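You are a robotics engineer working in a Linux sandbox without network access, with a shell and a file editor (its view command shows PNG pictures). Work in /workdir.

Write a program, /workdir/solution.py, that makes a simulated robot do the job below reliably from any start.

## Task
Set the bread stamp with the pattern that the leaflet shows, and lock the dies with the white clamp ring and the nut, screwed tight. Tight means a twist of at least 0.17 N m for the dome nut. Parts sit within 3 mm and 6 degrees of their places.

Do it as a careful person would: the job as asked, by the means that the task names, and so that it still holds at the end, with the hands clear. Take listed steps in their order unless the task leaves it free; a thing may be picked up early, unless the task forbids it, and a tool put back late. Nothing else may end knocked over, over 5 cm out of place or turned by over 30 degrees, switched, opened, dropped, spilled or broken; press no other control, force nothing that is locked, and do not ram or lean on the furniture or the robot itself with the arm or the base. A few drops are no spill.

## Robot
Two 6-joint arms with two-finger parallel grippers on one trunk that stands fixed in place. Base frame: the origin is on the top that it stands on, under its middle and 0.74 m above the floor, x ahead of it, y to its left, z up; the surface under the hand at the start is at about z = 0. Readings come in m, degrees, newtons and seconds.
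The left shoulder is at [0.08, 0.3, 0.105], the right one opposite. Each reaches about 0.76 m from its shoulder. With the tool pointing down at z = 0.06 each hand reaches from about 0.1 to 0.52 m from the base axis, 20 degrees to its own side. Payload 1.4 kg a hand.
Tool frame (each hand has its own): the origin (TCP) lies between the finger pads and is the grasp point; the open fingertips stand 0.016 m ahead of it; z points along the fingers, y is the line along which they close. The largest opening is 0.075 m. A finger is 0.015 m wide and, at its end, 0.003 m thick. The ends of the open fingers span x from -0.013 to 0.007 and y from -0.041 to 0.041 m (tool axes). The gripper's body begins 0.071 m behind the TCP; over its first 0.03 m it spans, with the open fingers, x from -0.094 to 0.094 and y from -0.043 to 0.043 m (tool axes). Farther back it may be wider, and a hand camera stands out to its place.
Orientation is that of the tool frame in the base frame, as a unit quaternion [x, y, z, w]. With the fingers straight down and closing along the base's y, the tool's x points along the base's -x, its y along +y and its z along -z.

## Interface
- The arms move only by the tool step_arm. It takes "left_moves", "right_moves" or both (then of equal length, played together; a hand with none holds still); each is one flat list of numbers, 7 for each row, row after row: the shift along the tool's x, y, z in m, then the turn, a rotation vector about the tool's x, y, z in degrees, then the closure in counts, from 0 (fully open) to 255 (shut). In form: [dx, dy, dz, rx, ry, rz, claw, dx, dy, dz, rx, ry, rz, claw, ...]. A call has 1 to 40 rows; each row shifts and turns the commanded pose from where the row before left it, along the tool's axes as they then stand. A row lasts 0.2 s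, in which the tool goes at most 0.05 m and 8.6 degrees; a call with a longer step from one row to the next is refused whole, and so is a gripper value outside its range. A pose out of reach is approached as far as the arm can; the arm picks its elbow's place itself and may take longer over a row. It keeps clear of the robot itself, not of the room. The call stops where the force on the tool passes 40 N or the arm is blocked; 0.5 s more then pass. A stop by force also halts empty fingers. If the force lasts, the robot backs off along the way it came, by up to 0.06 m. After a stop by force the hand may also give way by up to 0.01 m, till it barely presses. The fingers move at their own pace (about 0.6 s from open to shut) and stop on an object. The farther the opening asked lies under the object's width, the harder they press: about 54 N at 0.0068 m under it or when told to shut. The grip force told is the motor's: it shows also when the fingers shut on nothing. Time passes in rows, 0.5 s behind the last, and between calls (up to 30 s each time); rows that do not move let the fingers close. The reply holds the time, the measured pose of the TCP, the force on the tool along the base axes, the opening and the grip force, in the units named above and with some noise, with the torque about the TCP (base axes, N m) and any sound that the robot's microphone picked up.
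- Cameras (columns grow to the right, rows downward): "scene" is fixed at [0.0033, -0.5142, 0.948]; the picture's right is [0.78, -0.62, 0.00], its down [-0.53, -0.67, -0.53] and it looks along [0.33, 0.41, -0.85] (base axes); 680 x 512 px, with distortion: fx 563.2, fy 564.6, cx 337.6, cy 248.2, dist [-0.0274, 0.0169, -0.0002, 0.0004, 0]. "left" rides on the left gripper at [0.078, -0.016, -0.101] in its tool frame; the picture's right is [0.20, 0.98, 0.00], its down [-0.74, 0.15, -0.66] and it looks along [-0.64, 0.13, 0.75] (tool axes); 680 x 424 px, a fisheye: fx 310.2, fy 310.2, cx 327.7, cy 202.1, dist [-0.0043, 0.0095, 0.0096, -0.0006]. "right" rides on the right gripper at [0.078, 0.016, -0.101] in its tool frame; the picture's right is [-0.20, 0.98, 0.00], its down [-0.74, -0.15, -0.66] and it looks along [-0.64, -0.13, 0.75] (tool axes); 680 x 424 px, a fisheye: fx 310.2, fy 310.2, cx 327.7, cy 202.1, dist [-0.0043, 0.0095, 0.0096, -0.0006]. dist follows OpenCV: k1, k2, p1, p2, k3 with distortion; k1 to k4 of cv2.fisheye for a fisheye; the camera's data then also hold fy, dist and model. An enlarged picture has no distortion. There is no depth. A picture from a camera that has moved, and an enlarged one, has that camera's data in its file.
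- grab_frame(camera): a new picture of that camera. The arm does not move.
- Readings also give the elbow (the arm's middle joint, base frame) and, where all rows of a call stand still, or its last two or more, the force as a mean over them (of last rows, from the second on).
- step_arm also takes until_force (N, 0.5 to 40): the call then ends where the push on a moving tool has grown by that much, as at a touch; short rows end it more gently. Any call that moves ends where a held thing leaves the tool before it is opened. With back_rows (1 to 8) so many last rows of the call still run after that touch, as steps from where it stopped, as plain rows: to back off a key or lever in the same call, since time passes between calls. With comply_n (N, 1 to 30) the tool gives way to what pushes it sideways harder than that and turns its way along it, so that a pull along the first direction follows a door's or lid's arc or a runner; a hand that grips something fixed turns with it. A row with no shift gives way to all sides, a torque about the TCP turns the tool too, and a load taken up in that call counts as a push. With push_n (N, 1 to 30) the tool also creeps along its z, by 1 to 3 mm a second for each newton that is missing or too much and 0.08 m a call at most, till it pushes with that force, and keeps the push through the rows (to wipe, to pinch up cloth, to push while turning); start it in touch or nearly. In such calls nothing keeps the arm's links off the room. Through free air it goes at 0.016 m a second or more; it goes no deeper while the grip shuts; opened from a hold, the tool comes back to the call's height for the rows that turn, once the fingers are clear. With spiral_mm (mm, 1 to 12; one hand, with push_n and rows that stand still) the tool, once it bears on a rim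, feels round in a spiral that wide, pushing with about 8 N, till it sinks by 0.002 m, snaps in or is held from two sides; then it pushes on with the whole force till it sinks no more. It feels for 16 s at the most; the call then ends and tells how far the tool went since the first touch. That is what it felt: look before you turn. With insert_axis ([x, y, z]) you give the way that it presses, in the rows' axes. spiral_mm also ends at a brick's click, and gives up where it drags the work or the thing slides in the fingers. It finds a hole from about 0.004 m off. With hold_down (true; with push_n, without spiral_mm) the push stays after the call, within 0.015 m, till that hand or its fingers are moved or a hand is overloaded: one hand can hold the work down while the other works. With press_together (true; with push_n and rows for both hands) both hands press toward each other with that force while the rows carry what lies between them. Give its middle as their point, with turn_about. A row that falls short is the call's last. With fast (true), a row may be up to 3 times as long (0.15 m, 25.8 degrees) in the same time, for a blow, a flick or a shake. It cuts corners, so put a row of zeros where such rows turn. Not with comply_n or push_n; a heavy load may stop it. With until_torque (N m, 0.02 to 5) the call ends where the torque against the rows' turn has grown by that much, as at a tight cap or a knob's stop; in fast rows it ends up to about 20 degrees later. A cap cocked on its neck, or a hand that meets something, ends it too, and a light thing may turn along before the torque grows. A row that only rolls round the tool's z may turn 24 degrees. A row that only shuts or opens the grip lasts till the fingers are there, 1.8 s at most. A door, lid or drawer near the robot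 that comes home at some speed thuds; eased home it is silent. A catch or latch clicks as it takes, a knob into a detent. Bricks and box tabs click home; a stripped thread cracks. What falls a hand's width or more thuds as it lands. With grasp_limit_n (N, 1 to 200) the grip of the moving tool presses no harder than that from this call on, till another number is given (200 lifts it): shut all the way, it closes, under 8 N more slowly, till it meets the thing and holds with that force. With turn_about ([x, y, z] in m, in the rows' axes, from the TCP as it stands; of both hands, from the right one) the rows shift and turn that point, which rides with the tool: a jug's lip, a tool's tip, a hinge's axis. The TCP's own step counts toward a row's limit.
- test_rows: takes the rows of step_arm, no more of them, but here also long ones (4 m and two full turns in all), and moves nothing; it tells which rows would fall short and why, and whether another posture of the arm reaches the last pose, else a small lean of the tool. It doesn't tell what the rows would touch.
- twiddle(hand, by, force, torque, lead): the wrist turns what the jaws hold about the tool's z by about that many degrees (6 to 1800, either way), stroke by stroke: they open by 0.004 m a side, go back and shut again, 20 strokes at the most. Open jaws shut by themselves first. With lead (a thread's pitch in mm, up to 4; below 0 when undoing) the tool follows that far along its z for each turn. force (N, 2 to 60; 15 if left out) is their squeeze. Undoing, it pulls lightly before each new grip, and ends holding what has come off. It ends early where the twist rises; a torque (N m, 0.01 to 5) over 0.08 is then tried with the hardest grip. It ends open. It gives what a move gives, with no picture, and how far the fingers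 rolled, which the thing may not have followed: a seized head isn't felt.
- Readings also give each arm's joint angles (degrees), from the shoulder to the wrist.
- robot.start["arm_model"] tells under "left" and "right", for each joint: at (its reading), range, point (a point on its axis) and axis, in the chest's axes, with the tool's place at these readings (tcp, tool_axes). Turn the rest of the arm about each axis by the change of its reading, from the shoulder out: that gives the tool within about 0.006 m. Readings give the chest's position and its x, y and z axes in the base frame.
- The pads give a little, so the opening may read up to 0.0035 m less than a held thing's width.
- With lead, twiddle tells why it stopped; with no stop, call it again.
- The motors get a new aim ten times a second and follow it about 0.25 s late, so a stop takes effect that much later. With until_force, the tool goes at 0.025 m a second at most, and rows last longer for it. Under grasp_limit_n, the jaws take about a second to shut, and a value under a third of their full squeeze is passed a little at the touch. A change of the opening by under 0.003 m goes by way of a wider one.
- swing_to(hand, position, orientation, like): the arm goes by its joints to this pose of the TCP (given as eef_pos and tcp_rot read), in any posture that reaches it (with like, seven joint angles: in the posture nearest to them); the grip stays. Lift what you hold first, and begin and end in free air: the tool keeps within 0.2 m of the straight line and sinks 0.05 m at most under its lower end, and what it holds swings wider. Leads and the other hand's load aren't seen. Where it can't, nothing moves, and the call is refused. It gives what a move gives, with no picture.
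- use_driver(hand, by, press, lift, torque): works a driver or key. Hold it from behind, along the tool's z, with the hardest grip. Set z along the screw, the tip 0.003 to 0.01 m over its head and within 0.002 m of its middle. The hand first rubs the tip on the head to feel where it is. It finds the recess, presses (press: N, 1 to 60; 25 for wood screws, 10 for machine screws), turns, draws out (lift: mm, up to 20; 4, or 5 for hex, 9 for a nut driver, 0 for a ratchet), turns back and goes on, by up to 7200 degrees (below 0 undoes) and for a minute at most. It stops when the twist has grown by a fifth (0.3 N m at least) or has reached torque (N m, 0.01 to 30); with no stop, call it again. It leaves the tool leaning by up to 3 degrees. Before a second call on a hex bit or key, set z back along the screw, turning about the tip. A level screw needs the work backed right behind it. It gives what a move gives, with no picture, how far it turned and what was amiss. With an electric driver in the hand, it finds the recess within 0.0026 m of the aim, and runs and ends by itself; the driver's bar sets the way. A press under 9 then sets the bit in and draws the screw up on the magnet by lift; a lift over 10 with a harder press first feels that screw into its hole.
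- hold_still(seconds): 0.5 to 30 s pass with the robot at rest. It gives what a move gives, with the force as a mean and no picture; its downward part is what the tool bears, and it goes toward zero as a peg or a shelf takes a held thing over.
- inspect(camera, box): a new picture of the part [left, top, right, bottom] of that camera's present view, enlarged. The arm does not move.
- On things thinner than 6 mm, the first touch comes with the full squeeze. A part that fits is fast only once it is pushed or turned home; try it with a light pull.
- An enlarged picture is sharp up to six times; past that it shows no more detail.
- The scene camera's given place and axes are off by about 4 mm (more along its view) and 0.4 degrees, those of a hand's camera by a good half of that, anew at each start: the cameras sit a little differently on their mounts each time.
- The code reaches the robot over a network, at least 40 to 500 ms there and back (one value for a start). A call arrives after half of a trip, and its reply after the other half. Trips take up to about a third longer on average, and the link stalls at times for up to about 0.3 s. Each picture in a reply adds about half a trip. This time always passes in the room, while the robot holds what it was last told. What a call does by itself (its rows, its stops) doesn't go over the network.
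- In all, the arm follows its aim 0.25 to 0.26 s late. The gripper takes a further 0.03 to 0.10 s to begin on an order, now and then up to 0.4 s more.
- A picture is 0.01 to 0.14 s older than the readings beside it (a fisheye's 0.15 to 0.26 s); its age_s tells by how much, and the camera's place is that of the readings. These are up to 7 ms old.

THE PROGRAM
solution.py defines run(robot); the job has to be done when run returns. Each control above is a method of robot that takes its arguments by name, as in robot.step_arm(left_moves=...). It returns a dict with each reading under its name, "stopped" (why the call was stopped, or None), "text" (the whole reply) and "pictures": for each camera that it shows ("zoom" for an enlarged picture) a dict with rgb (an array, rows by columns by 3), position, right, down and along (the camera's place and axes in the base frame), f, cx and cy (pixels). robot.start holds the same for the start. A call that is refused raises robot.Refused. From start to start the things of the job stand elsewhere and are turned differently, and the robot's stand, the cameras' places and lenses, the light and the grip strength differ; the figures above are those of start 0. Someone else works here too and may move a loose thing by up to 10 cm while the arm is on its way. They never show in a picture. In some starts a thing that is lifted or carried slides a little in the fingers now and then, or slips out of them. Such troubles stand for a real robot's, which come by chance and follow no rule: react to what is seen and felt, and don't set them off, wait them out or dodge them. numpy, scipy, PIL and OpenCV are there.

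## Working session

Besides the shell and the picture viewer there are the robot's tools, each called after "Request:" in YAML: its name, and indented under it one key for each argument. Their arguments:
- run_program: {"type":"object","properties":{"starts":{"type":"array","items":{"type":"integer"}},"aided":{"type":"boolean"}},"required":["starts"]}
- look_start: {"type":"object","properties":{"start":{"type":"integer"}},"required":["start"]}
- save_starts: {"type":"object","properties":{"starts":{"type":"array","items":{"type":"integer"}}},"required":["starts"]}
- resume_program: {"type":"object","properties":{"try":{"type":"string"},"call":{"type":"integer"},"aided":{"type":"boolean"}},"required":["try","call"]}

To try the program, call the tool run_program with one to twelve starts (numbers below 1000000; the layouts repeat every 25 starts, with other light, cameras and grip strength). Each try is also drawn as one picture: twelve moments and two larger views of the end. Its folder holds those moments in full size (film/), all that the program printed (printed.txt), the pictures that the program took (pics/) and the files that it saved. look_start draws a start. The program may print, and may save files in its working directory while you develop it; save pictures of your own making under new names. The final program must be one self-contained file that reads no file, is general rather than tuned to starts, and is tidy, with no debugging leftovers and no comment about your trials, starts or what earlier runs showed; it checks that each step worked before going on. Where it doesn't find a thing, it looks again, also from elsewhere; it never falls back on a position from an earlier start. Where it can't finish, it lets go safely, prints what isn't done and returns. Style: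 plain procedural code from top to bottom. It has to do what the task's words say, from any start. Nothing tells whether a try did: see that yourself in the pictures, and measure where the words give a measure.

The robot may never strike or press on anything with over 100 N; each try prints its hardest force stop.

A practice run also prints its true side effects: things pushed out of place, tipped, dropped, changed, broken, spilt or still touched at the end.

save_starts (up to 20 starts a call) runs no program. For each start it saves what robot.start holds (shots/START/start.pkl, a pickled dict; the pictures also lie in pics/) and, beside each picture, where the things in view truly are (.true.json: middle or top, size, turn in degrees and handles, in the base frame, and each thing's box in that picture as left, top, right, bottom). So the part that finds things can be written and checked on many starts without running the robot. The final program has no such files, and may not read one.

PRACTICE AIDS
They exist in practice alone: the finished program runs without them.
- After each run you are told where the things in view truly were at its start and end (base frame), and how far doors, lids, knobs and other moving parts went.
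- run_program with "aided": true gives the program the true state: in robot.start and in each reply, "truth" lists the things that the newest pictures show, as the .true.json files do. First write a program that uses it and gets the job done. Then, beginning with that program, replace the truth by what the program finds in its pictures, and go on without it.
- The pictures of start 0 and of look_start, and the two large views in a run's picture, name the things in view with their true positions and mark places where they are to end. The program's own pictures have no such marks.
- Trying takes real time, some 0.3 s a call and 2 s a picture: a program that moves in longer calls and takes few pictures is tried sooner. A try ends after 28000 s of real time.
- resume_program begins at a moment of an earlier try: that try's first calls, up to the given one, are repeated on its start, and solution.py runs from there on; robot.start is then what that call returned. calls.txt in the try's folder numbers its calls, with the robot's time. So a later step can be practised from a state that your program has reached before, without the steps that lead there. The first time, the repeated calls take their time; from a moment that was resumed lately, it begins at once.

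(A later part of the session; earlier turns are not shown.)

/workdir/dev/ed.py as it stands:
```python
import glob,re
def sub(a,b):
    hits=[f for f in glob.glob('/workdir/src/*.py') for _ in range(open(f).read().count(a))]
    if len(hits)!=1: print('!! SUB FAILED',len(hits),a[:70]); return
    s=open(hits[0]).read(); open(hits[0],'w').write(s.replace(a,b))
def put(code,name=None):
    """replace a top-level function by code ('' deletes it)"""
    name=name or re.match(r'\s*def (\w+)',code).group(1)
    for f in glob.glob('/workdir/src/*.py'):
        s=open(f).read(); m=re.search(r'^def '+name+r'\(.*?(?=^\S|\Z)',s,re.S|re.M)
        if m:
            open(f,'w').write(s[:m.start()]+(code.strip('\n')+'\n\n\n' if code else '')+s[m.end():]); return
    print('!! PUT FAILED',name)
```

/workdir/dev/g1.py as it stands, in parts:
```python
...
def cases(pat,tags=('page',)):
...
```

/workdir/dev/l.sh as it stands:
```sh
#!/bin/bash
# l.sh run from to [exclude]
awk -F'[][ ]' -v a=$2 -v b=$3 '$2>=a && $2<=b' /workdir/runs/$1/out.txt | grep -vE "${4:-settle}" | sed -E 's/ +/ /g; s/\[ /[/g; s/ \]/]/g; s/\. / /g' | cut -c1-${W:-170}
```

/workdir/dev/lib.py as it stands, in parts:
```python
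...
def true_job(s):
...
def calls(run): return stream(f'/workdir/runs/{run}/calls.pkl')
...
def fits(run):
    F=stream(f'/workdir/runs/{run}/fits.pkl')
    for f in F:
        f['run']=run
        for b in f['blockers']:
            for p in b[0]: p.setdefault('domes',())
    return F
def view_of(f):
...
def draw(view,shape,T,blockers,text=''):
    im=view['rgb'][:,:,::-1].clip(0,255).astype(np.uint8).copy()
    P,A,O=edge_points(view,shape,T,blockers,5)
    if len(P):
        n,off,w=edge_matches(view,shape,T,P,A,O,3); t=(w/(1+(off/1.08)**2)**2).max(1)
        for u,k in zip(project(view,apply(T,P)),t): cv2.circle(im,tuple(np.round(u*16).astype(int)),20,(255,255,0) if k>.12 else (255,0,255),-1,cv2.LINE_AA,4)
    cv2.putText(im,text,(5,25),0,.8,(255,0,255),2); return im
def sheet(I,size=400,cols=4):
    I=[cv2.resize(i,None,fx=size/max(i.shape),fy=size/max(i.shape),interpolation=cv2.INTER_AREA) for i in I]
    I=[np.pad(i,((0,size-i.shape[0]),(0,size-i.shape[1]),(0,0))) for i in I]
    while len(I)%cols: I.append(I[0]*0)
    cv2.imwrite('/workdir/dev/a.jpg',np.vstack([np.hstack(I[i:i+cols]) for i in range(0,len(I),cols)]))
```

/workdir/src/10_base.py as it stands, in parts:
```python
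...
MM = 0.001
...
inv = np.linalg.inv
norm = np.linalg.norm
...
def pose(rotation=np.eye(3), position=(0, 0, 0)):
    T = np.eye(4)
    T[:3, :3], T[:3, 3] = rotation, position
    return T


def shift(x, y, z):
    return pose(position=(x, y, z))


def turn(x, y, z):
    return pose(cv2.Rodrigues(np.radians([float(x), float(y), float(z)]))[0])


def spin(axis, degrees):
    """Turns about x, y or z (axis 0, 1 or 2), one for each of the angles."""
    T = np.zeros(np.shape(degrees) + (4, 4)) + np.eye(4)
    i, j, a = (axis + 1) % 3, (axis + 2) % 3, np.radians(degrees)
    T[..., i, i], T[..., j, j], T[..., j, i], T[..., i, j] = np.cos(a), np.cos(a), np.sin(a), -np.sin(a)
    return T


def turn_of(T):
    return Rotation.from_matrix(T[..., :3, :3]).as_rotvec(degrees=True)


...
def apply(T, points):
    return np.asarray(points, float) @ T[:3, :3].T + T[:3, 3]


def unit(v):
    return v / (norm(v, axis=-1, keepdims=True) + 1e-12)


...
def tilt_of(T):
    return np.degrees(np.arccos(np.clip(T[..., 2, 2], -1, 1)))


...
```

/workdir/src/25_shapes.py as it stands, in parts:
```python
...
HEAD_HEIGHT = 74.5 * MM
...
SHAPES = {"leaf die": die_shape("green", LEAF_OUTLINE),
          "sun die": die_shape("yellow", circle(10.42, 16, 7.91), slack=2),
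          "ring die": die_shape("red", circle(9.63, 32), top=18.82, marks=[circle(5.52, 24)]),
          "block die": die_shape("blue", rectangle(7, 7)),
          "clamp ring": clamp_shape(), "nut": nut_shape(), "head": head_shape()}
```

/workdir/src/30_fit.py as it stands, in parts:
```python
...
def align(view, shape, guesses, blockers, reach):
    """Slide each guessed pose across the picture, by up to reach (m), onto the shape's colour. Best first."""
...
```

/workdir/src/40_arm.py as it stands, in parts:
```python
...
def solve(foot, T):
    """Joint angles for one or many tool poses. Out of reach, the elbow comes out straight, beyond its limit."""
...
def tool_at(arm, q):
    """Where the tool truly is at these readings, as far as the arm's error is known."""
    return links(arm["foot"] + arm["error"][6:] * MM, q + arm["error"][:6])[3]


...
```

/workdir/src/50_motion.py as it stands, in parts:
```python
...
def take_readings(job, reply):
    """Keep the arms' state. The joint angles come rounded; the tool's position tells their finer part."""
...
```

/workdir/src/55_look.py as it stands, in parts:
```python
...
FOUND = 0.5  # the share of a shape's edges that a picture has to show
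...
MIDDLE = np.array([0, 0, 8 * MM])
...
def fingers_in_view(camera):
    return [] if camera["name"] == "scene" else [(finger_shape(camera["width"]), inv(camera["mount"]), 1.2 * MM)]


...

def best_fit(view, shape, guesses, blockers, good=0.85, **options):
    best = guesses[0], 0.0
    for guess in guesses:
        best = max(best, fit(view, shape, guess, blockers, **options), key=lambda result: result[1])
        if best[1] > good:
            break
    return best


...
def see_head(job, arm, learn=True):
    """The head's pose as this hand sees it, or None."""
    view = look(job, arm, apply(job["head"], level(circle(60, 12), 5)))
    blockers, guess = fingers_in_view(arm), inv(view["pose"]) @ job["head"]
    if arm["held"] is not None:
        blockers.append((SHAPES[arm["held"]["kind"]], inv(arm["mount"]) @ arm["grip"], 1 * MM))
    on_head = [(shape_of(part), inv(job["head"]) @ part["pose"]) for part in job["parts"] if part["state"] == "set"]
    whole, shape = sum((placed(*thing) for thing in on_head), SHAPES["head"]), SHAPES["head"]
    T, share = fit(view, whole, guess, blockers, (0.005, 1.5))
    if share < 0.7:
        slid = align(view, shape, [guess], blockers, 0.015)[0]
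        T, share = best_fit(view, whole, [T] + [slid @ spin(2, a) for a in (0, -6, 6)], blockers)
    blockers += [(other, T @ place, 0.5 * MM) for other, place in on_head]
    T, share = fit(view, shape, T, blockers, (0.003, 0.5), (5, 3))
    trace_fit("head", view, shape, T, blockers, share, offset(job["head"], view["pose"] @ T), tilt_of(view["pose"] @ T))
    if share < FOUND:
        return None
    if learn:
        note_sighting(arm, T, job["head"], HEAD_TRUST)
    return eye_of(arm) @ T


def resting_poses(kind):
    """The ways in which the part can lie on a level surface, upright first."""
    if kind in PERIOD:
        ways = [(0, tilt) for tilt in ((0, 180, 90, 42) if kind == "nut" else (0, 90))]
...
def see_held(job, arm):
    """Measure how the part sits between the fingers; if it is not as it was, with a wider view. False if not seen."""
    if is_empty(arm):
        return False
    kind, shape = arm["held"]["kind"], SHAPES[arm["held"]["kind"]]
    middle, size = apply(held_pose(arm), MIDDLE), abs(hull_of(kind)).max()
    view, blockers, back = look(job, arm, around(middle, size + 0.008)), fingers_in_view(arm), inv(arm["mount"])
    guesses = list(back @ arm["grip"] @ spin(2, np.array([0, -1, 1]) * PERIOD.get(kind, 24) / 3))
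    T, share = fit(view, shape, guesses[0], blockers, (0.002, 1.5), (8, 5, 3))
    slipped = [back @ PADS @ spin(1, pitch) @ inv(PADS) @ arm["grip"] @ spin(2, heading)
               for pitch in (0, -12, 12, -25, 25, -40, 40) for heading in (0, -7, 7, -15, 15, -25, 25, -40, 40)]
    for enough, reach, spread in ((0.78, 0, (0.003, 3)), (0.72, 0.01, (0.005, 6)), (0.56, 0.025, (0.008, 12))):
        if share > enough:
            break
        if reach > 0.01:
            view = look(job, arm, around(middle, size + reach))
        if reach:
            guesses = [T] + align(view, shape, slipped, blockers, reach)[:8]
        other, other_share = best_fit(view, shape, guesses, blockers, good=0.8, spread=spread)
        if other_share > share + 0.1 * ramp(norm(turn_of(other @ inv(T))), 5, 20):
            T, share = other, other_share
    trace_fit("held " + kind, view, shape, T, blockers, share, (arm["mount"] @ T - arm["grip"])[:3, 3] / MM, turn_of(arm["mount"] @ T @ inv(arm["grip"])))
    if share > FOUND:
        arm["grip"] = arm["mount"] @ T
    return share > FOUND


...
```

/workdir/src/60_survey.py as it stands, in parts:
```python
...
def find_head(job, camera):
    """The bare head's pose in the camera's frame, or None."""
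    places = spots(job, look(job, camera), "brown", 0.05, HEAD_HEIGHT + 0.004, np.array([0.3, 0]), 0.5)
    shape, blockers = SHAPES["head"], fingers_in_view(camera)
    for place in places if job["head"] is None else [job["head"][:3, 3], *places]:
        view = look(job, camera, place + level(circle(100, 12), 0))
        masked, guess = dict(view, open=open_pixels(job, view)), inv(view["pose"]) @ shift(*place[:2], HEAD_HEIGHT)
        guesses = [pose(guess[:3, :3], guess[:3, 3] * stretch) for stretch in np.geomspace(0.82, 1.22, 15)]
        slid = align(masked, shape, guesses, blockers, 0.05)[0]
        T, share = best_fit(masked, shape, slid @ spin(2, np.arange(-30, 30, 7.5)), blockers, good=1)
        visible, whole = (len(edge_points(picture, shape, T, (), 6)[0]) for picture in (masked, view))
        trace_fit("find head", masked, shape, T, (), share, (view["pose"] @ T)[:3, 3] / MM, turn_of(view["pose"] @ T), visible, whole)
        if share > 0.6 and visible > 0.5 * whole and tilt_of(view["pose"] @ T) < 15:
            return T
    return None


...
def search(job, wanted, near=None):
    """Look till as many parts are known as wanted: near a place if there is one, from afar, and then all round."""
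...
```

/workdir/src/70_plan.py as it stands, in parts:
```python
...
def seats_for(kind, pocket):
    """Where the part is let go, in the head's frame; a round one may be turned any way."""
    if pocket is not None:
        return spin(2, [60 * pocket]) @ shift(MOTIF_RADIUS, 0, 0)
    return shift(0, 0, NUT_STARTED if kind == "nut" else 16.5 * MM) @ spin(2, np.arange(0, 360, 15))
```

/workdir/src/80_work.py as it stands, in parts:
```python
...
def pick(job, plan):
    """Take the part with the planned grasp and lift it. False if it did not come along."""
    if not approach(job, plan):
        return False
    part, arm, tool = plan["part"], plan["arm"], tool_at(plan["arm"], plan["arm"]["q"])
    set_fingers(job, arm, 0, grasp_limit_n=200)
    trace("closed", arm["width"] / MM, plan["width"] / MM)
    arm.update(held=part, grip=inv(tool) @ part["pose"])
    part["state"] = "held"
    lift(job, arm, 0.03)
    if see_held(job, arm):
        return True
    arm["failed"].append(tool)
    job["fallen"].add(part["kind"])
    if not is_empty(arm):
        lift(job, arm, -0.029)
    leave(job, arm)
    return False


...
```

View /workdir/dev/a.jpg

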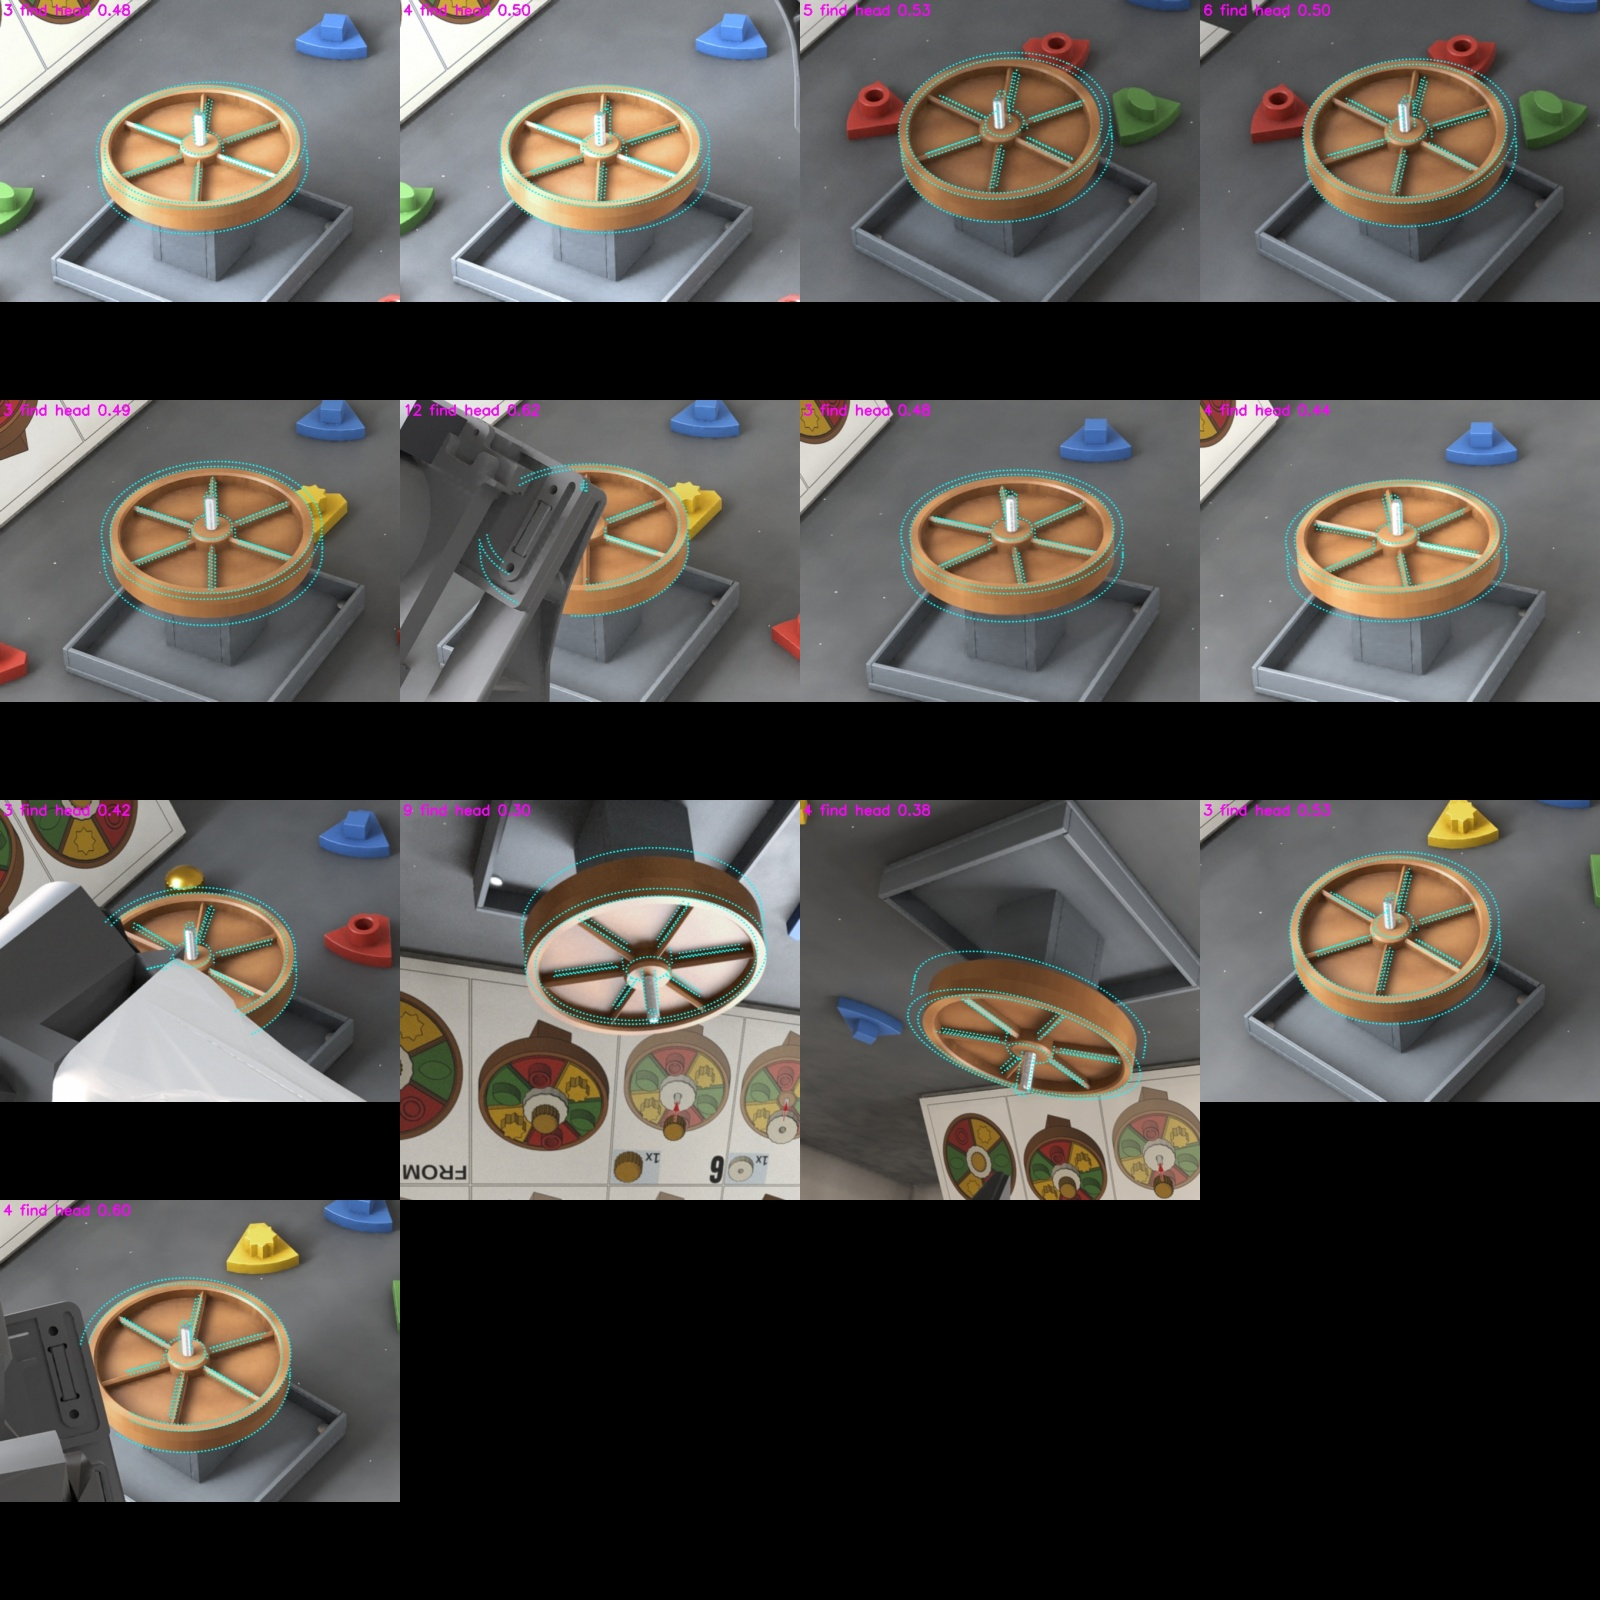

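```bash
cd /workdir/dev && cat > g3.py <<'EOF'
from g1 import *
shape=SHAPES['head']
def far(T,k): return pose(T[:3,:3],T[:3,3]*k)
def start(view,guess,bl): return align(view,shape,[far(guess,k) for k in np.geomspace(.82,1.22,15)],bl,.05)[0]
A=np.arange(-30,30,7.5)
def m0(view,slid,bl): return best_fit(view,shape,slid@spin(2,A),bl,good=1)
def m1(view,slid,bl): return best_fit(view,shape,slid@spin(2,A),bl,good=1,spread=(.08*slid[2,3],4))
def m2(view,slid,bl):
    T,s=m1(view,slid,bl)
    return best_fit(view,shape,[far(T,k) for k in (1,1.04,1.08,1.12,.96,.92)],bl,good=1,spread=(.05*slid[2,3],4))
def m3(view,slid,bl): return best_fit(view,shape,[far(slid,k)@spin(2,a) for k in (1,1.08) for a in A],bl,good=1,spread=(.08*slid[2,3],4))
R=[]
for i,(run,f,name,job,view) in enumerate(cases(['023','024','025'],('find head',))):
    if i%2!=int(sys.argv[1]): continue
    h,w=view['rgb'].shape[:2]; ray=view['pose'][:3,:3]@[(w/2-view['cx'])/view['f'],(h/2-view['cy'])/view['f'],1]
    place=view['pose'][:3,3]+ray*(HEAD_HEIGHT-view['pose'][2,3])/ray[2]
    true=norm(place-job['head'][:3,3])<.1
    bl=[] if name=='scene' else fingers_in_view(job['arms'][name=='right'])
    slid=start(view,inv(view['pose'])@shift(*place),bl)
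    r=[m(view,slid,bl)[1] for m in(m0,m1,m2,m3)]; R.append([true,*r])
    if true and max(r)<.7: print(run[1:3],run[9:],f['n'],name[0],np.round(np.array(r)*100).astype(int),end=' | ')
R=np.array(R); T=R[R[:,0]==1,1:]; print('\n',len(T),(T>.7).sum(0),(T>T.max(1,keepdims=True)-.04).sum(0),'false max',R[R[:,0]==0,1:].max(0)*100)
EOF
(timeout 570 python g3.py 0 > g2a.txt 2>&1 &  timeout 570 python g3.py 1 > g2b.txt 2>&1; wait); cat g2a.txt g2b.txt
```

```text
23 226 7 l [35 35 35 35] | 23 254 5 r [28 29 33 32] | 23 262 5 r [68 68 68 68] | 23 264 12 r [41 40 47 40] | 23 266 6 r [31 31 33 31] | 25 301 8 l [69 69 69 69] | 25 301 11 r [70 70 70 70] | 25 322 6 s [14 14 16 15] | 
 124 [101 113 116 114] [106 120 123 121] false max [80.8 80.8 81.  80.8]
23 257 7 l [25 29 34 35] | 25 300 6 l [34 35 36 36] | 25 322 3 s [13 15 16 15] | 
 118 [104 114 115 114] [106 116 118 117] false max [54.9 54.6 77.5 78.2]
```

```bash
cd /workdir/dev && cat > h3.py <<'EOF'
from lib import *
np.set_printoptions(precision=2)
run=sys.argv[1]; name=sys.argv[2]; a,b=map(int,sys.argv[3:5])
job=true_job(int(run.split('start')[1])%25)
for x in job['arms']: x['mirror']=np.array([-1,1,1,1,-1,-1]) if x['name']=='left' else 1
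arm=job['arms'][name=='right']; aim=None
for n,k,kw,r,_ in calls(run):
    if k=='swing_to' and kw['hand']==name: aim=pose(Rotation.from_quat(kw['orientation']).as_matrix(),kw['position'])
    if k=='step_arm' and name+'_moves' in kw and aim is not None:
        for row in np.reshape(kw[name+'_moves'],(-1,7)): aim=aim@shift(*row[:3])@turn(*row[3:6])
    if k in('step_arm','swing_to'):
        q0=arm['q']; take_readings(job,r)
        if a<=n<=b: print(n,k[:4],len(kw.get(name+'_moves',()))//7,'dq',arm['q']-q0,'aim-q',solve(arm['foot'],aim)-arm['q'],'dx',((tool_at(arm,arm['q'])-tool_at(arm,q0))[:3,3]*1000).round(1))
EOF
python h3.py 025_start312 right 294 323; bash l.sh 025_start312 294 323 settle | cut -c1-130
```

```text
294 step 1 dq [-0.07  0.21 -0.43  0.56  0.09  0.  ] aim-q [-0.03  0.14 -0.    0.31  0.56 -0.  ] dx [-0.2 -1.1  0.3]
297 step 1 dq [ 0.03 -0.01  0.42 -0.17 -0.17 -0.01] aim-q [-0.02  0.22 -0.4  -0.26 -0.37  0.02] dx [-1.   0.2 -1.8]
298 step 1 dq [-0.14 -0.07 -0.53 -0.18 -0.12  0.01] aim-q [ 0.13 -0.24  0.13 -0.24 -0.36 -0.01] dx [2.5 0.9 2.9]
299 step 1 dq [ 0.11  0.3  -0.08  0.25 -0.   -0.  ] aim-q [-0.06  0.13  0.23  0.45 -0.64 -0.  ] dx [-1.1  0.3 -1.8]
300 step 1 dq [ 0.06  0.16 -0.08  0.36  0.01 -0.  ] aim-q [-0.09 -0.11  0.33  0.32 -0.72 -0.  ] dx [-1.3 -0.3 -0.8]
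301 step 6 dq [-0.13  1.2  -0.04  0.65 -0.09 -0.01] aim-q [ 0.1   0.96  0.36 -0.55 -0.13  0.  ] dx [-1.6 -2.  -8.5]
303 step 3 dq [-0.08 -0.82 -0.38  0.33  0.09  0.  ] aim-q [ 0.12 -0.66  0.74 -0.52 -0.12  0.  ] dx [ 0.3 -0.8  7.6]
307 step 1 dq [-0.02 -0.22  0.05 -0.14 -0.09 -0.  ] aim-q [ 0.09 -0.57  0.68 -1.01 -0.37  0.  ] dx [0.2 0.3 1.4]
308 step 1 dq [ 0.07 -0.14  0.34 -0.3  -0.13  0.01] aim-q [-0.04 -0.43  0.34 -0.85 -0.44 -0.01] dx [-0.5  0.8 -0.5]
309 step 1 dq [ 0.05 -0.12 -0.06 -0.34  0.02 -0.  ] aim-q [-0.06 -0.49  0.41 -0.79 -0.15  0.  ] dx [1.1 1.2 1.2]
310 step 1 dq [ 0.01 -0.09  0.38 -0.33  0.1  -0.  ] aim-q [-0.03 -0.1   0.01 -0.45  0.32 -0.  ] dx [ 0.2 -0.1 -1. ]
313 step 1 dq [-0.1  -0.08 -0.27  0.02 -0.    0.  ] aim-q [ 0.06 -0.3   0.26 -0.65  0.4  -0.01] dx [ 1.1 -0.1  1.8]
314 step 6 dq [ 0.02  1.11  0.45 -0.27 -0.11 -0.  ] aim-q [ 0.    1.22 -0.16  0.07  0.23 -0.  ] dx [ -0.5   0.2 -10. ]
316 step 4 dq [ 0.08 -1.22 -0.69  0.33  0.01 -0.  ] aim-q [-0.05 -0.51  0.51 -0.33  0.08  0.02] dx [ 0.3  0.9 11.9]
319 step 1 dq [ 0.01  0.45 -0.15  0.37  0.1  -0.  ] aim-q [-0.03 -0.01  0.66  0.2   0.43  0.01] dx [-0.6 -0.7 -2.6]
320 step 5 dq [-0.06  1.53 -0.24  0.85 -0.02  0.01] aim-q [ 0.04  0.63  0.89 -0.79  0.14 -0.  ] dx [ -1.9  -1.8 -10.1]
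322 step 3 dq [-0.09 -0.85  0.31 -0.23 -0.06 -0.01] aim-q [ 0.11 -0.93  0.59 -0.07  0.08  0.01] dx [ 0.1 -0.6  4.7]
[295 440s] fit#106 held ring die 0.59 [-0 -0 0.1] [0.1 0 -0.]
[296 440s] fit#107 head 0.82 [-0.2 0.3 -0.5 -0.1] 0.19
[296 440s] off [-0.4 1.2 -0.7 -0.2] 2.19
[302 450s] fit#108 head 0.84 [0 0 -2.4 -0.2] 0.15
[302 450s] down [-3.1 -1 5.5] [-1.9 -0 0.3] [-3.5 -2.2 11.6] tool [2.4 0.3 -5.9]
[305 453s] fit#109 held ring die 0.57 [0.1 0 -0.2] [-0.3 -0.3 0.3]
[306 453s] fit#110 head 0.83 [0.3 -0.4 0.6 -0.2] 0.34
[306 453s] off [2.6 2.6 2.2 -0.] 1.59
[311 462s] fit#111 held ring die 0.58 [-0.1 -0.1 0.2] [0.3 0.2 -0.3]
[312 462s] fit#112 head 0.84 [0.6 -0.2 -0.2 -0.2] 0.3
[312 462s] off [1 0.5 1 -0.3] 1.73
[315 469s] fit#113 head 0.83 [-0 -0.3 -2.6 -0.2] 0.12
[315 469s] down [-0.2 0.1 5.8] [-1.6 -0.9 0.3] [-3.6 -1.8 11.3] tool [-0.7 0.1 -5.8]
[317 472s] fit#114 held ring die 0.58 [0 -0 0.] [-0 0.1 -0.]
[318 472s] fit#115 head 0.82 [0 0.3 0.5 -0.2] 0.33
[318 472s] off [-0.6 -1.6 -2.1 -0.4] 1.94
[321 478s] fit#116 head 0.86 [-0.1 -0.7 -2.6 -0.2] 0.09
[321 478s] down [-3.4 -0.3 5.3] [-1.8 0.4 0.4] [-3 -2.7 12.2] tool [2.5 1 -5.7]
```

```bash
cd /workdir/dev && grep -E "held|closed|at grasp" ../runs/025_start312/out.txt | awk '{ $2=""; print }' | sed -n '14,42p' | cut -c1-90; cat > h4.py <<'EOF'
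from lib import *
F={f['n']:f for f in fits(sys.argv[1])}
sheet([draw(view_of(F[n]),F[n]['shape'],F[n]['T'],F[n]['blockers'],f"{n} {F[n]['share']:.2f}") for n in map(int,sys.argv[2:])],680,2)
EOF
python h4.py 025_start312 106 107 85 50
```

```text
[126  fit#51 held leaf die 0.69 [-1.3 0.1 1.7] [ 0. -1.1 0. ]
[131  fit#54 held leaf die 0.66 [0.1 0.1 0.3] [-0.9 0.5 -0.3]
[138  fit#56 held leaf die 0.66 [-0. -0. -0.] [ 0.1 -0. 0. ]
[146  fit#59 held leaf die 0.69 [-0.1 -0.1 -0.2] [ 1. -0.4 0.3]
[166  at grasp [ 2.1 0.1 -0.7 0.1] [-1.7 0.2 4.7]
[167  closed 18.3 19.0
[169  fit#66 held sun die 0.91 [-0.4 -0.2 0.3] [ 0.6 -0.2 -0.2]
[172  fit#67 held sun die 0.85 [ 0.2 -0. -0.1] [-0.1 0.1 0.1]
[188  at grasp [ 0.4 -0. -0.7 -0.3] [-0.5 -0.6 1.4]
[189  closed 18.1 19.0
[191  fit#71 held sun die 0.82 [ 1.1 0.3 -0.2] [ 0.4 -0.3 -0.2]
[194  fit#72 held sun die 0.79 [-0.2 0. 0.2] [-1.3 -0.2 -0.3]
[197  fit#74 held sun die 0.79 [ 0.1 0. -0. ] [-0.1 0. 0.1]
[219  at grasp [ 0.9 -0.7 -0.4 0.1] [-1.7 1.8 9.1]
[220  closed 18.2 19.0
[222  fit#81 held sun die 0.72 [0.5 1.3 0.1] [-1.3 -1.5 0.5]
[225  fit#82 held sun die 0.75 [0.2 0.1 0.1] [ 0.7 0.8 -0. ]
[228  fit#84 held sun die 0.72 [ 0.2 0.1 -0.2] [0. 0.2 0.2]
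[238  fit#86 held sun die 0.73 [-0. 0. 0.] [-0.1 0.1 -0.2]
[245  fit#89 held sun die 0.74 [-0. 0. 0.] [-0.1 -0.1 -0.1]
[252  fit#92 held sun die 0.69 [ 0.1 -0.1 -0.1] [0.2 0. 0.1]
[257  fit#94 held sun die 0.71 [ 0.1 0. -0. ] [0.1 0.1 0.1]
[280  at grasp [ 0. -0.3 0.6 -0.3] [-1.5 0.2 2.7]
[281  closed 16.5 19.0
[283  fit#101 held ring die 0.7 [ 0.2 0.3 -0.6] [-1.2 -2.2 0. ]
[286  fit#102 held ring die 0.6 [-0.2 -0.1 0.8] [1.2 1.2 0.1]
[289  fit#104 held ring die 0.6 [-2. -0.7 2.3] [ 1.4 -0.7 -0.3]
[295  fit#106 held ring die 0.59 [-0. -0. 0.1] [ 0.1 0. -0. ]
[305  fit#109 held ring die 0.57 [ 0.1 0. -0.2] [-0.3 -0.3 0.3]
```

View /workdir/dev/a.jpg

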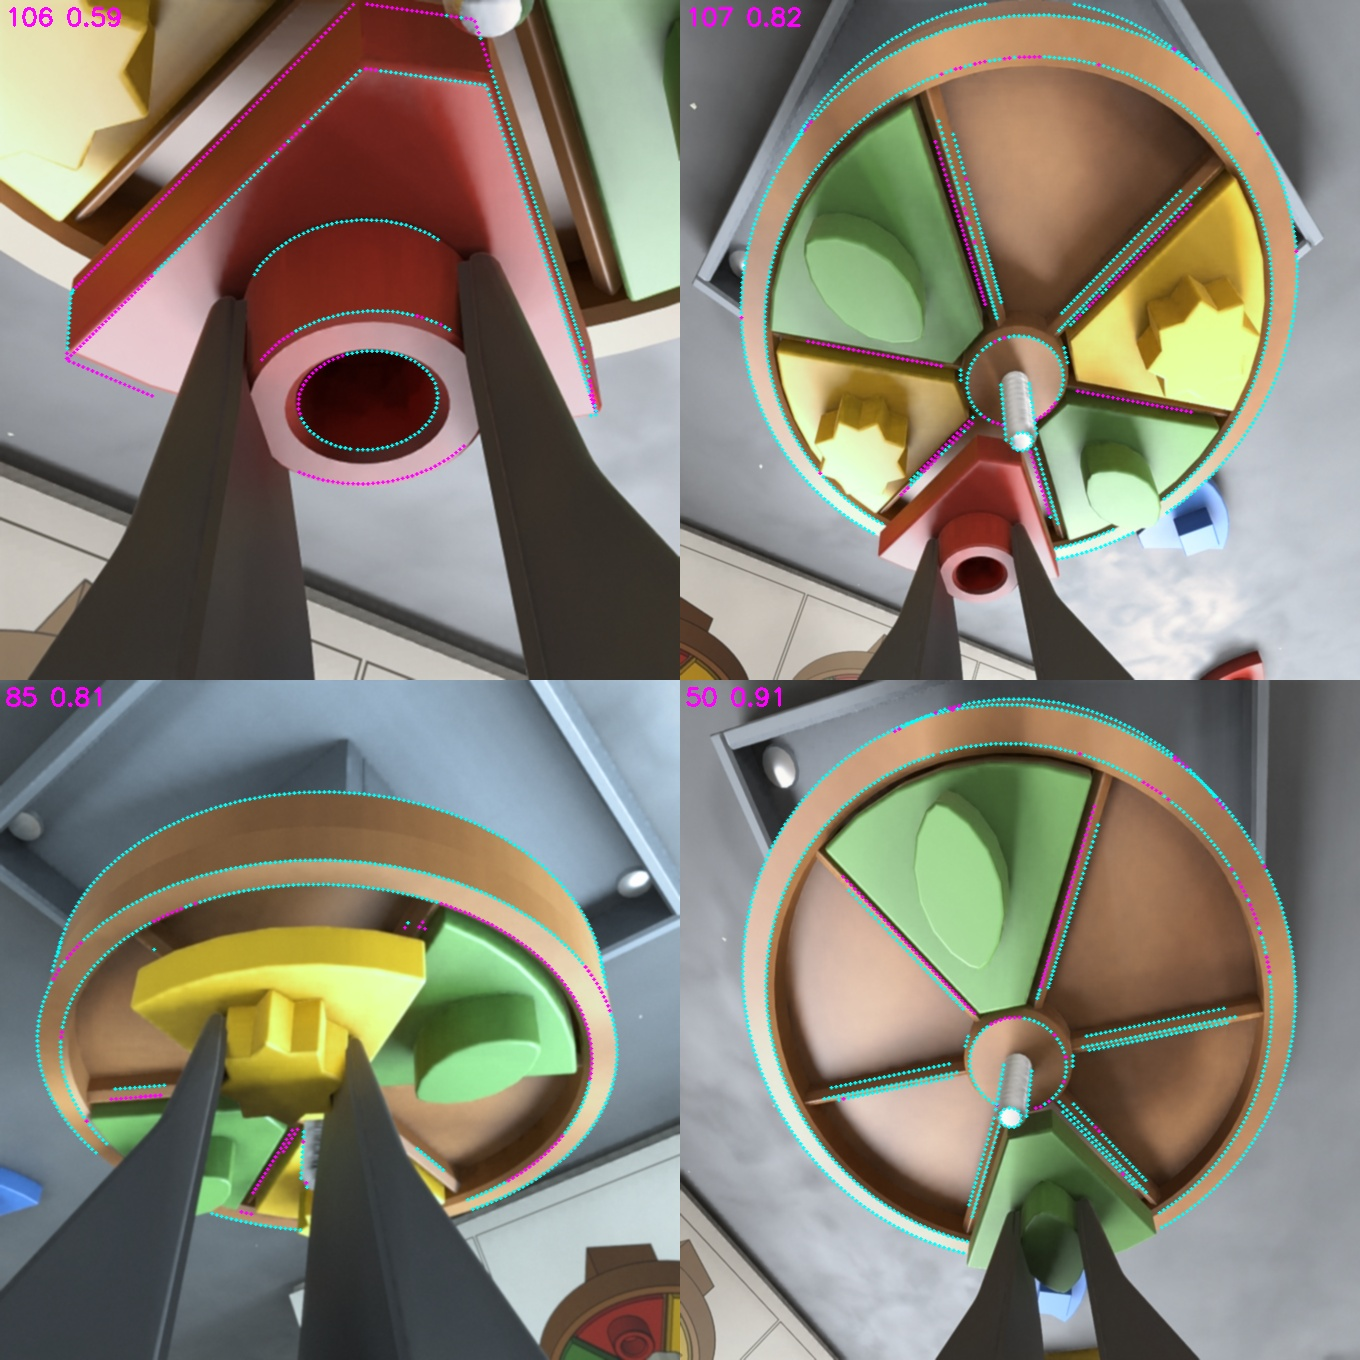

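```bash
cd /workdir/dev && cat > e.py <<'EOF'
from ed import *
sub('''        guesses = [pose(guess[:3, :3], guess[:3, 3] * stretch) for stretch in np.geomspace(0.82, 1.22, 15)]
        slid = align(masked, shape, guesses, blockers, 0.05)[0]
        T, share = best_fit(masked, shape, slid @ spin(2, np.arange(-30, 30, 7.5)), blockers, good=1)
''','''        T, loosely = align(masked, shape, near_and_far(guess, 1.22, 15), blockers, 0.05)[0], (0.07 * guess[2, 3], 4)
        T = best_fit(masked, shape, T @ spin(2, np.arange(-30, 30, 7.5)), blockers, good=1, spread=loosely)[0]
        T, share = best_fit(masked, shape, near_and_far(T, 1.12, 7), blockers, good=1, spread=loosely)
''')
sub('''def best_fit(''','''def near_and_far(T, ratio, count):
    """Poses on the same line of sight as T (camera frame), nearer and farther by up to that ratio."""
    return [pose(T[:3, :3], T[:3, 3] * stretch) for stretch in np.geomspace(1 / ratio, ratio, count)]


def best_fit(''')
EOF
python e.py; cat > h5.py <<'EOF'
from lib import *
import re
rows=[]; steps=[]
for d in sorted(sum((glob.glob(f'/workdir/runs/{p}_*') for p in sys.argv[1:]),[])):
    run=os.path.basename(d); F={f['n']:f for f in fits(run) if f['tag'].startswith('held')}; seq=[]; k=0
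    for l in open(d+'/out.txt'):
        if ' closed ' in l: seq=[]; k=0
        m=re.search(r'fit#(\d+) held',l)
        if m and F[int(m.group(1))]['share']>.5:
            seq.append(F[int(m.group(1))])
            if len(seq)>1:
                a,b=(apply(f['T'],MIDDLE) for f in seq[-2:]); steps.append((norm(np.cross(unit(a),b))*1000,(norm(b)-norm(a))*1000,norm(turn_of(seq[-1]['T']@inv(seq[-2]['T'])))))
        m=re.search(r' down \[([^\]]*)\]',l)
        if m and seq:
            z=float(m.group(1).split()[2]); best=max(seq,key=lambda f:f['share']); a,b=apply(best['T'],MIDDLE),apply(seq[-1]['T'],MIDDLE); die='die' in best['tag']
            rows.append((die,k,z<(1.8 if die else 2.5),(norm(b)-norm(a))*1000,norm(np.cross(unit(a),b))*1000,seq[-1]['share'],best['share'])); k+=1
R=np.array(rows,float); S=np.array(steps)
print('all',len(R),R[:,2].mean(),'first try',[(int((s:=(R[:,0]==d)&(R[:,1]==0)).sum()),R[s,2].mean().round(2)) for d in(1,0)])
D=R[(R[:,0]==1)&(R[:,4]<.6)]
for lo,hi in((-9,-1.5),(-1.5,-.7),(-.7,-.3),(-.3,.3),(.3,.7),(.7,1.5),(1.5,9)): s=(D[:,3]>=lo)&(D[:,3]<hi); print('drift',lo,hi,s.sum(),D[s,2].sum())
for lo,hi in((.5,.62),(.62,.7),(.7,.75),(.75,.8),(.8,.85),(.85,1)): s=(D[:,5]>=lo)&(D[:,5]<hi); print('share',lo,hi,s.sum(),D[s,2].sum())
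print('across pct',np.percentile(S[:,0],[50,75,90,95,99]).round(2).tolist(),'along',np.percentile(abs(S[:,1]),[50,75,90,95,99]).round(2).tolist(),'rot',np.percentile(S[:,2],[50,75,90,95,99]))
print(S[abs(S[:,1])>1.2].round(1).tolist())
EOF
python h5.py 019 020 025
```

```text
all 327 0.8593272171253823 first try [(213, np.float64(0.91)), (70, np.float64(0.91))]
drift -9 -1.5 1 1.0
drift -1.5 -0.7 7 5.0
drift -0.7 -0.3 32 30.0
drift -0.3 0.3 125 117.0
drift 0.3 0.7 11 11.0
drift 0.7 1.5 25 20.0
drift 1.5 9 39 17.0
share 0.5 0.62 21 9.0
share 0.62 0.7 42 31.0
share 0.7 0.75 39 33.0
share 0.75 0.8 75 70.0
share 0.8 0.85 40 35.0
share 0.85 1 23 23.0
across pct [0.05, 0.11, 0.26, 0.44, 0.93] along [0.2, 0.42, 1.14, 1.99, 3.14] rot [ 0.4  0.9  2.2  3.2 23.4]
[[0.2, -1.2, 1.4], [0.2, 2.3, 1.6], [1.6, 2.3, 2.0], [0.7, 3.2, 1.2], [0.2, 1.5, 2.1], [0.5, 1.8, 3.5], [0.7, 2.8, 23.5], [0.8, -2.6, 23.4], [0.7, 2.5, 23.4], [0.8, -2.5, 23.3], [0.8, 2.4, 23.4], [0.9, -2.0, 23.4], [0.8, 2.5, 23.4], [0.8, -2.4, 23.2], [0.3, 2.2, 2.2], [0.3, 2.1, 1.0], [0.4, 2.2, 0.7], [0.3, 2.2, 4.5], [0.2, 1.3, 1.1], [0.5, 1.2, 2.3], [1.0, 1.6, 1.0], [0.2, 1.3, 2.2], [0.5, 3.9, 1.6], [0.4, -3.0, 2.3], [0.2, -2.3, 3.0], [0.1, 2.1, 3.1], [1.4, 1.5, 0.3], [0.4, -1.9, 1.2], [2.2, 4.4, 6.6], [0.1, 1.2, 0.4], [0.2, 1.3, 1.5], [0.2, 1.9, 2.3], [1.3, 1.7, 1.0], [0.3, 2.4, 0.9], [0.2, 2.2, 4.0], [0.8, 7.8, 2.1], [0.4, 1.6, 2.3], [1.0, 1.3, 0.8], [0.5, 2.0, 2.7], [0.3, -1.4, 1.6], [0.3, 2.8, 1.4], [0.6, 2.4, 1.2], [0.2, 1.8, 1.3], [0.5, 2.9, 1.2], [0.2, -1.3, 0.9], [0.2, 2.1, 1.7], [0.2, 1.6, 0.9], [0.3, 1.8, 1.6], [0.4, 1.8, 2.6], [0.6, 2.1, 3.6], [0.6, -1.8, 3.2], [0.2, -1.7, 1.2], [0.4, -2.1, 1.5], [0.8, -1.3, 2.3], [0.4, 4.4, 3.4], [0.3, -2.3, 2.8], [0.3, 2.0, 1.1], [0.4, 3.0, 1.6], [0.4, -1.3, 4.3], [0.4, 1.3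, 4.2], [0.4, -3.6, 2.3], [0.3, 2.2, 3.4], [1.0, 3.8, 2.4], [0.2, 1.7, 1.9], [1.8, 3.0, 0.7], [0.3, 1.4, 1.9], [0.2, 1.6, 2.3], [0.1, 1.6, 3.3], [0.4, 2.0, 1.8], [0.4, 3.3, 4.6], [0.3, -1.3, 1.0]]
```

```bash
cd /workdir/dev; cat > h6.py <<'EOF'
from lib import *
import re
np.set_printoptions(precision=2)
def replay(seq,mode,lim=1):
    G,best=seq[0]['T'],seq[0]['share']
    for f in seq[1:]:
        T,s=f['T'],f['share']; a,b=apply(G,MIDDLE),apply(T,MIDDLE); still=norm(np.cross(a,unit(b)))<lim*MM; rot=norm(turn_of(T@inv(G)))
        back=shift(*unit(b)*(norm(a)-norm(b)))@T
        if mode=='last' or not still: G,best=T,s
        elif mode=='first': G=back
        elif mode=='nearest': G=back if norm(a)<norm(b) else T
        elif s>best+(.05 if mode=='scale+' else 0): G,best=T,s
        elif mode=='keep' and rot<5: pass
        else: G=back
    return G
M=['last','scale','scale+','keep','first','nearest']; E={m:[] for m in M}
for d in sorted(sum((glob.glob(f'/workdir/runs/{p}_*') for p in sys.argv[1:]),[])):
    run=os.path.basename(d); F={f['n']:f for f in fits(run)}; seq=[]
    for l in open(d+'/out.txt'):
        if ' closed ' in l: seq=[]
        m=re.search(r'PLAN (\w+ die) (\d)',l)
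        if 'PLAN' in l: seat=seats_for(m.group(1),int(m.group(2)))[0] if m else None
        m=re.search(r'fit#(\d+) (held|head)',l)
        if m and F[int(m.group(1))]['share']>.5:
            if m.group(2)=='held': seq.append(F[int(m.group(1))])
            else: H=F[int(m.group(1))]['T']
        m=re.search(r' down \[([^\]]*)\]',l)
        if m and seq and seat is not None and float(m.group(1).split()[2])<1.8:
            for k in M: X=inv(H@seat)@replay(seq,k); E[k].append(np.r_[norm(X[:2,3])*1000,X[2,3]*1000,tilt_of(X),abs(turn_of(X)[2])])
for k in M: e=np.array(E[k]); print(k,len(e),'xy',np.percentile(e[:,0],[50,90,97]),'z',np.percentile(e[:,1],[3,50,97]),'tilt',np.percentile(e[:,2],[50,90,97]),'yaw',np.percentile(e[:,3],[50,97]))
EOF
python h6.py 019 020 021 025
```

```text
last 270 xy [0.85 1.68 2.22] z [-1.98 -0.6   1.2 ] tilt [1.07 1.84 2.3 ] yaw [0.21 1.04]
scale 270 xy [0.77 1.54 1.97] z [-1.65 -0.52  1.94] tilt [1.07 1.84 2.3 ] yaw [0.21 1.04]
scale+ 270 xy [0.76 1.58 2.02] z [-1.55 -0.53  1.95] tilt [1.07 1.84 2.3 ] yaw [0.21 1.04]
keep 270 xy [0.78 1.52 1.99] z [-1.65 -0.54  1.92] tilt [1.06 2.05 2.79] yaw [0.29 1.57]
first 270 xy [0.78 1.58 2.06] z [-1.56 -0.52  2.04] tilt [1.07 1.84 2.3 ] yaw [0.21 1.04]
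nearest 270 xy [0.7  1.36 1.88] z [-1.36 -0.36  2.36] tilt [1.07 1.84 2.3 ] yaw [0.21 1.04]
```

```bash
cd /workdir/dev && cat > e.py <<'EOF'
from ed import *
sub('''    if share > FOUND:
        arm["grip"] = arm["mount"] @ T
    return share > FOUND
''','''    if share < FOUND:
        return False
    before, now = apply(back @ arm["grip"], MIDDLE), apply(T, MIDDLE)
    farther, slid = norm(now) - norm(before), norm(np.cross(before, unit(now))) > 0.85 * MM
    if slid or share - 0.03 * farther / MM > arm["grip_share"]:
        arm.update(grip=arm["mount"] @ T, grip_share=share)
    else:  # glare and shade eat into an outline, so the clearest picture so far tells the distance
        arm["grip"] = arm["mount"] @ shift(*-farther * unit(now)) @ T
    return True
''')
sub('''    arm.update(held=part, grip=inv(tool) @ part["pose"])''','''    arm.update(held=part, grip=inv(tool) @ part["pose"], grip_share=0)''')
EOF
python e.py; for s in 301 307 322; do echo == $s; grep -E "PLAN|LOST|replan" ../runs/025_start$s/out.txt | cut -c1-110; done; grep -B6 -A8 "travel failed" ../runs/025_start320/out.txt | cut -c1-200
```

```text
== 301
[95 115s] PLAN leaf die 0 right 1.57 lean 5.0 [ 461.1 -115.8    0. ] 0.0 
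[101 123s] replan
[102 125s] PLAN leaf die 0 right 1.55 lean 10.0 [ 472.9 -111.7   -4.7] 0.28 
[128 148s] PLAN leaf die 3 left 3.26 lean 10.0 [339.1 145.5   0. ] 0.0 
[161 184s] PLAN sun die 1 right 0.74 lean 5.0 [160.6   5.1   0. ] 0.0 
[191 218s] PLAN sun die 4 left 11.5 lean 35.0 [612.3  84.7   0. ] 0.0 
[200 232s] replan
[201 234s] LOST sun die [626.7  88.2   0. ]
[206 239s] PLAN sun die 4 left 13.7 lean 35.0 [623.   92.8   0. ] 0.0 relay
[226 274s] PLAN sun die 4 right 0.52 lean 5.0 [ 241.9 -118.5    3.1] 1.07 
[259 315s] PLAN ring die 2 right 0.58 lean 10.0 [268.6  49.7   0. ] 0.0 
[293 349s] PLAN ring die 5 right 3.21 lean 0.0 [497.6 -37.2   0. ] 0.0 
[297 356s] replan
[298 358s] PLAN ring die 5 right 4.8 lean 20.0 [510.5 -32.7  -1. ] 0.69 
[327 391s] PLAN clamp ring None left 1.96 lean 15.0 [455.5 178.2   0. ] 0.0 
[333 402s] replan
[334 404s] LOST clamp ring [455.5 178.2   0. ]
[372 432s] PLAN clamp ring None left 2.03 lean 10.0 [465.1 184.4   0. ] 0.0 
[398 463s] PLAN nut None right 0.55 lean 10.0 [ 146.4 -177.7    0. ] 0.0 
== 307
[71 96s] PLAN leaf die 0 left 0.96 lean 5.0 [497.7  91.6   0. ] 0.0 
[75 113s] replan
[76 116s] PLAN leaf die 0 left 0.83 lean 5.0 [485.8  73.   -0.9] 0.85 
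[107 158s] PLAN leaf die 3 left 28.42 lean 60.13 [748.3 107.2   0. ] 0.0 relay
[111 172s] replan
[112 174s] LOST leaf die [748.3 107.2   0. ]
[117 179s] PLAN leaf die 3 left 30.11 lean 60.13 [741.1  88.3   0. ] 0.0 relay
[131 213s] LOST leaf die [742.6  84.7   0. ]
[136 218s] PLAN leaf die 3 left 30.82 lean 56.47 [736.4  78.8   0. ] 0.0 relay
[156 264s] PLAN leaf die 3 left 0.6 lean 0.0 [157.3 -79.8   3. ] 0.92 
[186 306s] PLAN sun die 1 left 0.15 lean 0.0 [ 67.5 111.4   0. ] 0.0 
[212 340s] PLAN sun die 4 right 1.22 lean 5.0 [418.9 -84.3   0. ] 0.0 
[242 382s] PLAN ring die 2 left 0.03 lean 0.0 [410.9 229.    0. ] 0.0 
[248 396s] replan
[249 398s] PLAN ring die 2 left 0.04 lean 0.0 [400.6 210.7  -2.4] 0.78 
[282 439s] PLAN ring die 5 left 0.44 lean 5.0 [510.4 164.4   0. ] 0.0 
[286 447s] replan
[287 450s] PLAN ring die 5 left 0.37 lean 5.0 [498.7 146.9  -1.9] 1.1 
[315 486s] PLAN clamp ring None left 0.15 lean 5.0 [150.4 163.6   0. ] 0.0 
[343 524s] PLAN nut None left 15.48 lean 40.0 [653.1  50.6   0. ] 0.0 relay
[347 537s] replan
[348 539s] LOST nut [653.1  50.6   0. ]
[353 545s] PLAN nut None right 5.4 lean 25.0 [573.3 -38.7   0. ] 0.0 
== 322
[77 82s] PLAN leaf die 0 right 0.55 lean 5.0 [281.9 -22.6   0. ] 0.0 
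[81 95s] replan
[82 97s] LOST leaf die [281.9 -22.6   0. ]
[87 101s] PLAN leaf die 0 right 0.64 lean 5.0 [ 329.  -365.6    0. ] 0.0 
[116 132s] PLAN leaf die 3 left 4.73 lean 20.0 [330.4 -81.9   0. ] 0.0 
[148 180s] PLAN sun die 1 right 2.05 lean 15.0 [ 318.5 -139.7    0. ] 0.0 
[176 214s] PLAN sun die 4 left 3.47 lean 20.0 [562.3 243.9   0. ] 0.0 
[182 223s] replan
[183 225s] LOST sun die [562.3 243.9   0. ]
[188 230s] PLAN sun die 4 left 5.11 lean 0.0 [546.1 249.9   0. ] 0.0 relay
[207 258s] PLAN sun die 4 right 0.52 lean 10.0 [181.4   0.1   0.4] 0.51 
[238 294s] PLAN ring die 2 right 2.1 lean 15.0 [ 327. -217.    0.] 0.0 
[272 334s] PLAN ring die 5 left 4.21 lean 0.0 [388.8 156.5   0. ] 0.0 relay
[294 368s] PLAN ring die 5 right 0.18 lean 5.0 [183.4   0.7   0.6] 0.73 
[323 400s] PLAN clamp ring None left 4.94 lean 0.0 [485.4 210.9   0. ] 0.0 relay
[344 432s] PLAN clamp ring None right 0.91 lean 10.0 [219.1 -59.9   4.1] 0.21 
[377 468s] PLAN nut None right 1.42 lean 15.0 [ 557.7 -207.8    0. ] 0.0 
[60 76s]   settle [ 0.  -1.3  0.3  0.1]
[62 78s]   at grasp [ 0.  -2.  -0.7  0. ] [-1.9 -2.3  2.2]
[63 79s] closed 12.8 15.0
[65 80s]  fit#25 held leaf die 0.87 [0.4 1.7 0.4] [-0.2  0.1 -2.6]
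[65 80s]   off [221.7 -44.1  56.6 -95.2] 4.9
[66 84s]   MOVE right 15 stopped in row 13 (right hand): the held thing left the tool; the commanded pose is now the measured one dq [  5.4  -8.6   4.9  -2.2   0.9 -13.5] q [30.  24.3 65.1 77.6 -6.4 8
[67 85s] travel failed False
[68 86s]   released 16.25 167.33 [2.4 1.6 0.1]
[70 89s] LOST leaf die [396.4 -34.3  74.5]
[75 93s]  fit#26 scan leaf die 0.9 [342.2   7.1  -5.9] -43.94 1.3 -6.38 1.0 327 327
[75 93s] PLAN leaf die 0 right 2.21 lean 5.0 [ 305.4 -127.8    0. ] 0.0 
[79 105s]  fit#27 leaf die 0.9 [ 0.2 -2.2 -1.7  0.1] 0.96 -1.97
[82 108s]  fit#28 leaf die 0.78 [-2.3  0.   0.3  0.5] 1.57 -1.28
[82 108s]   settle [-0.7  0.7  0.1  0.5]
[84 113s]   at grasp [-1.2  0.  -0.6  0.4] [1.4 0.7 1.6]
```

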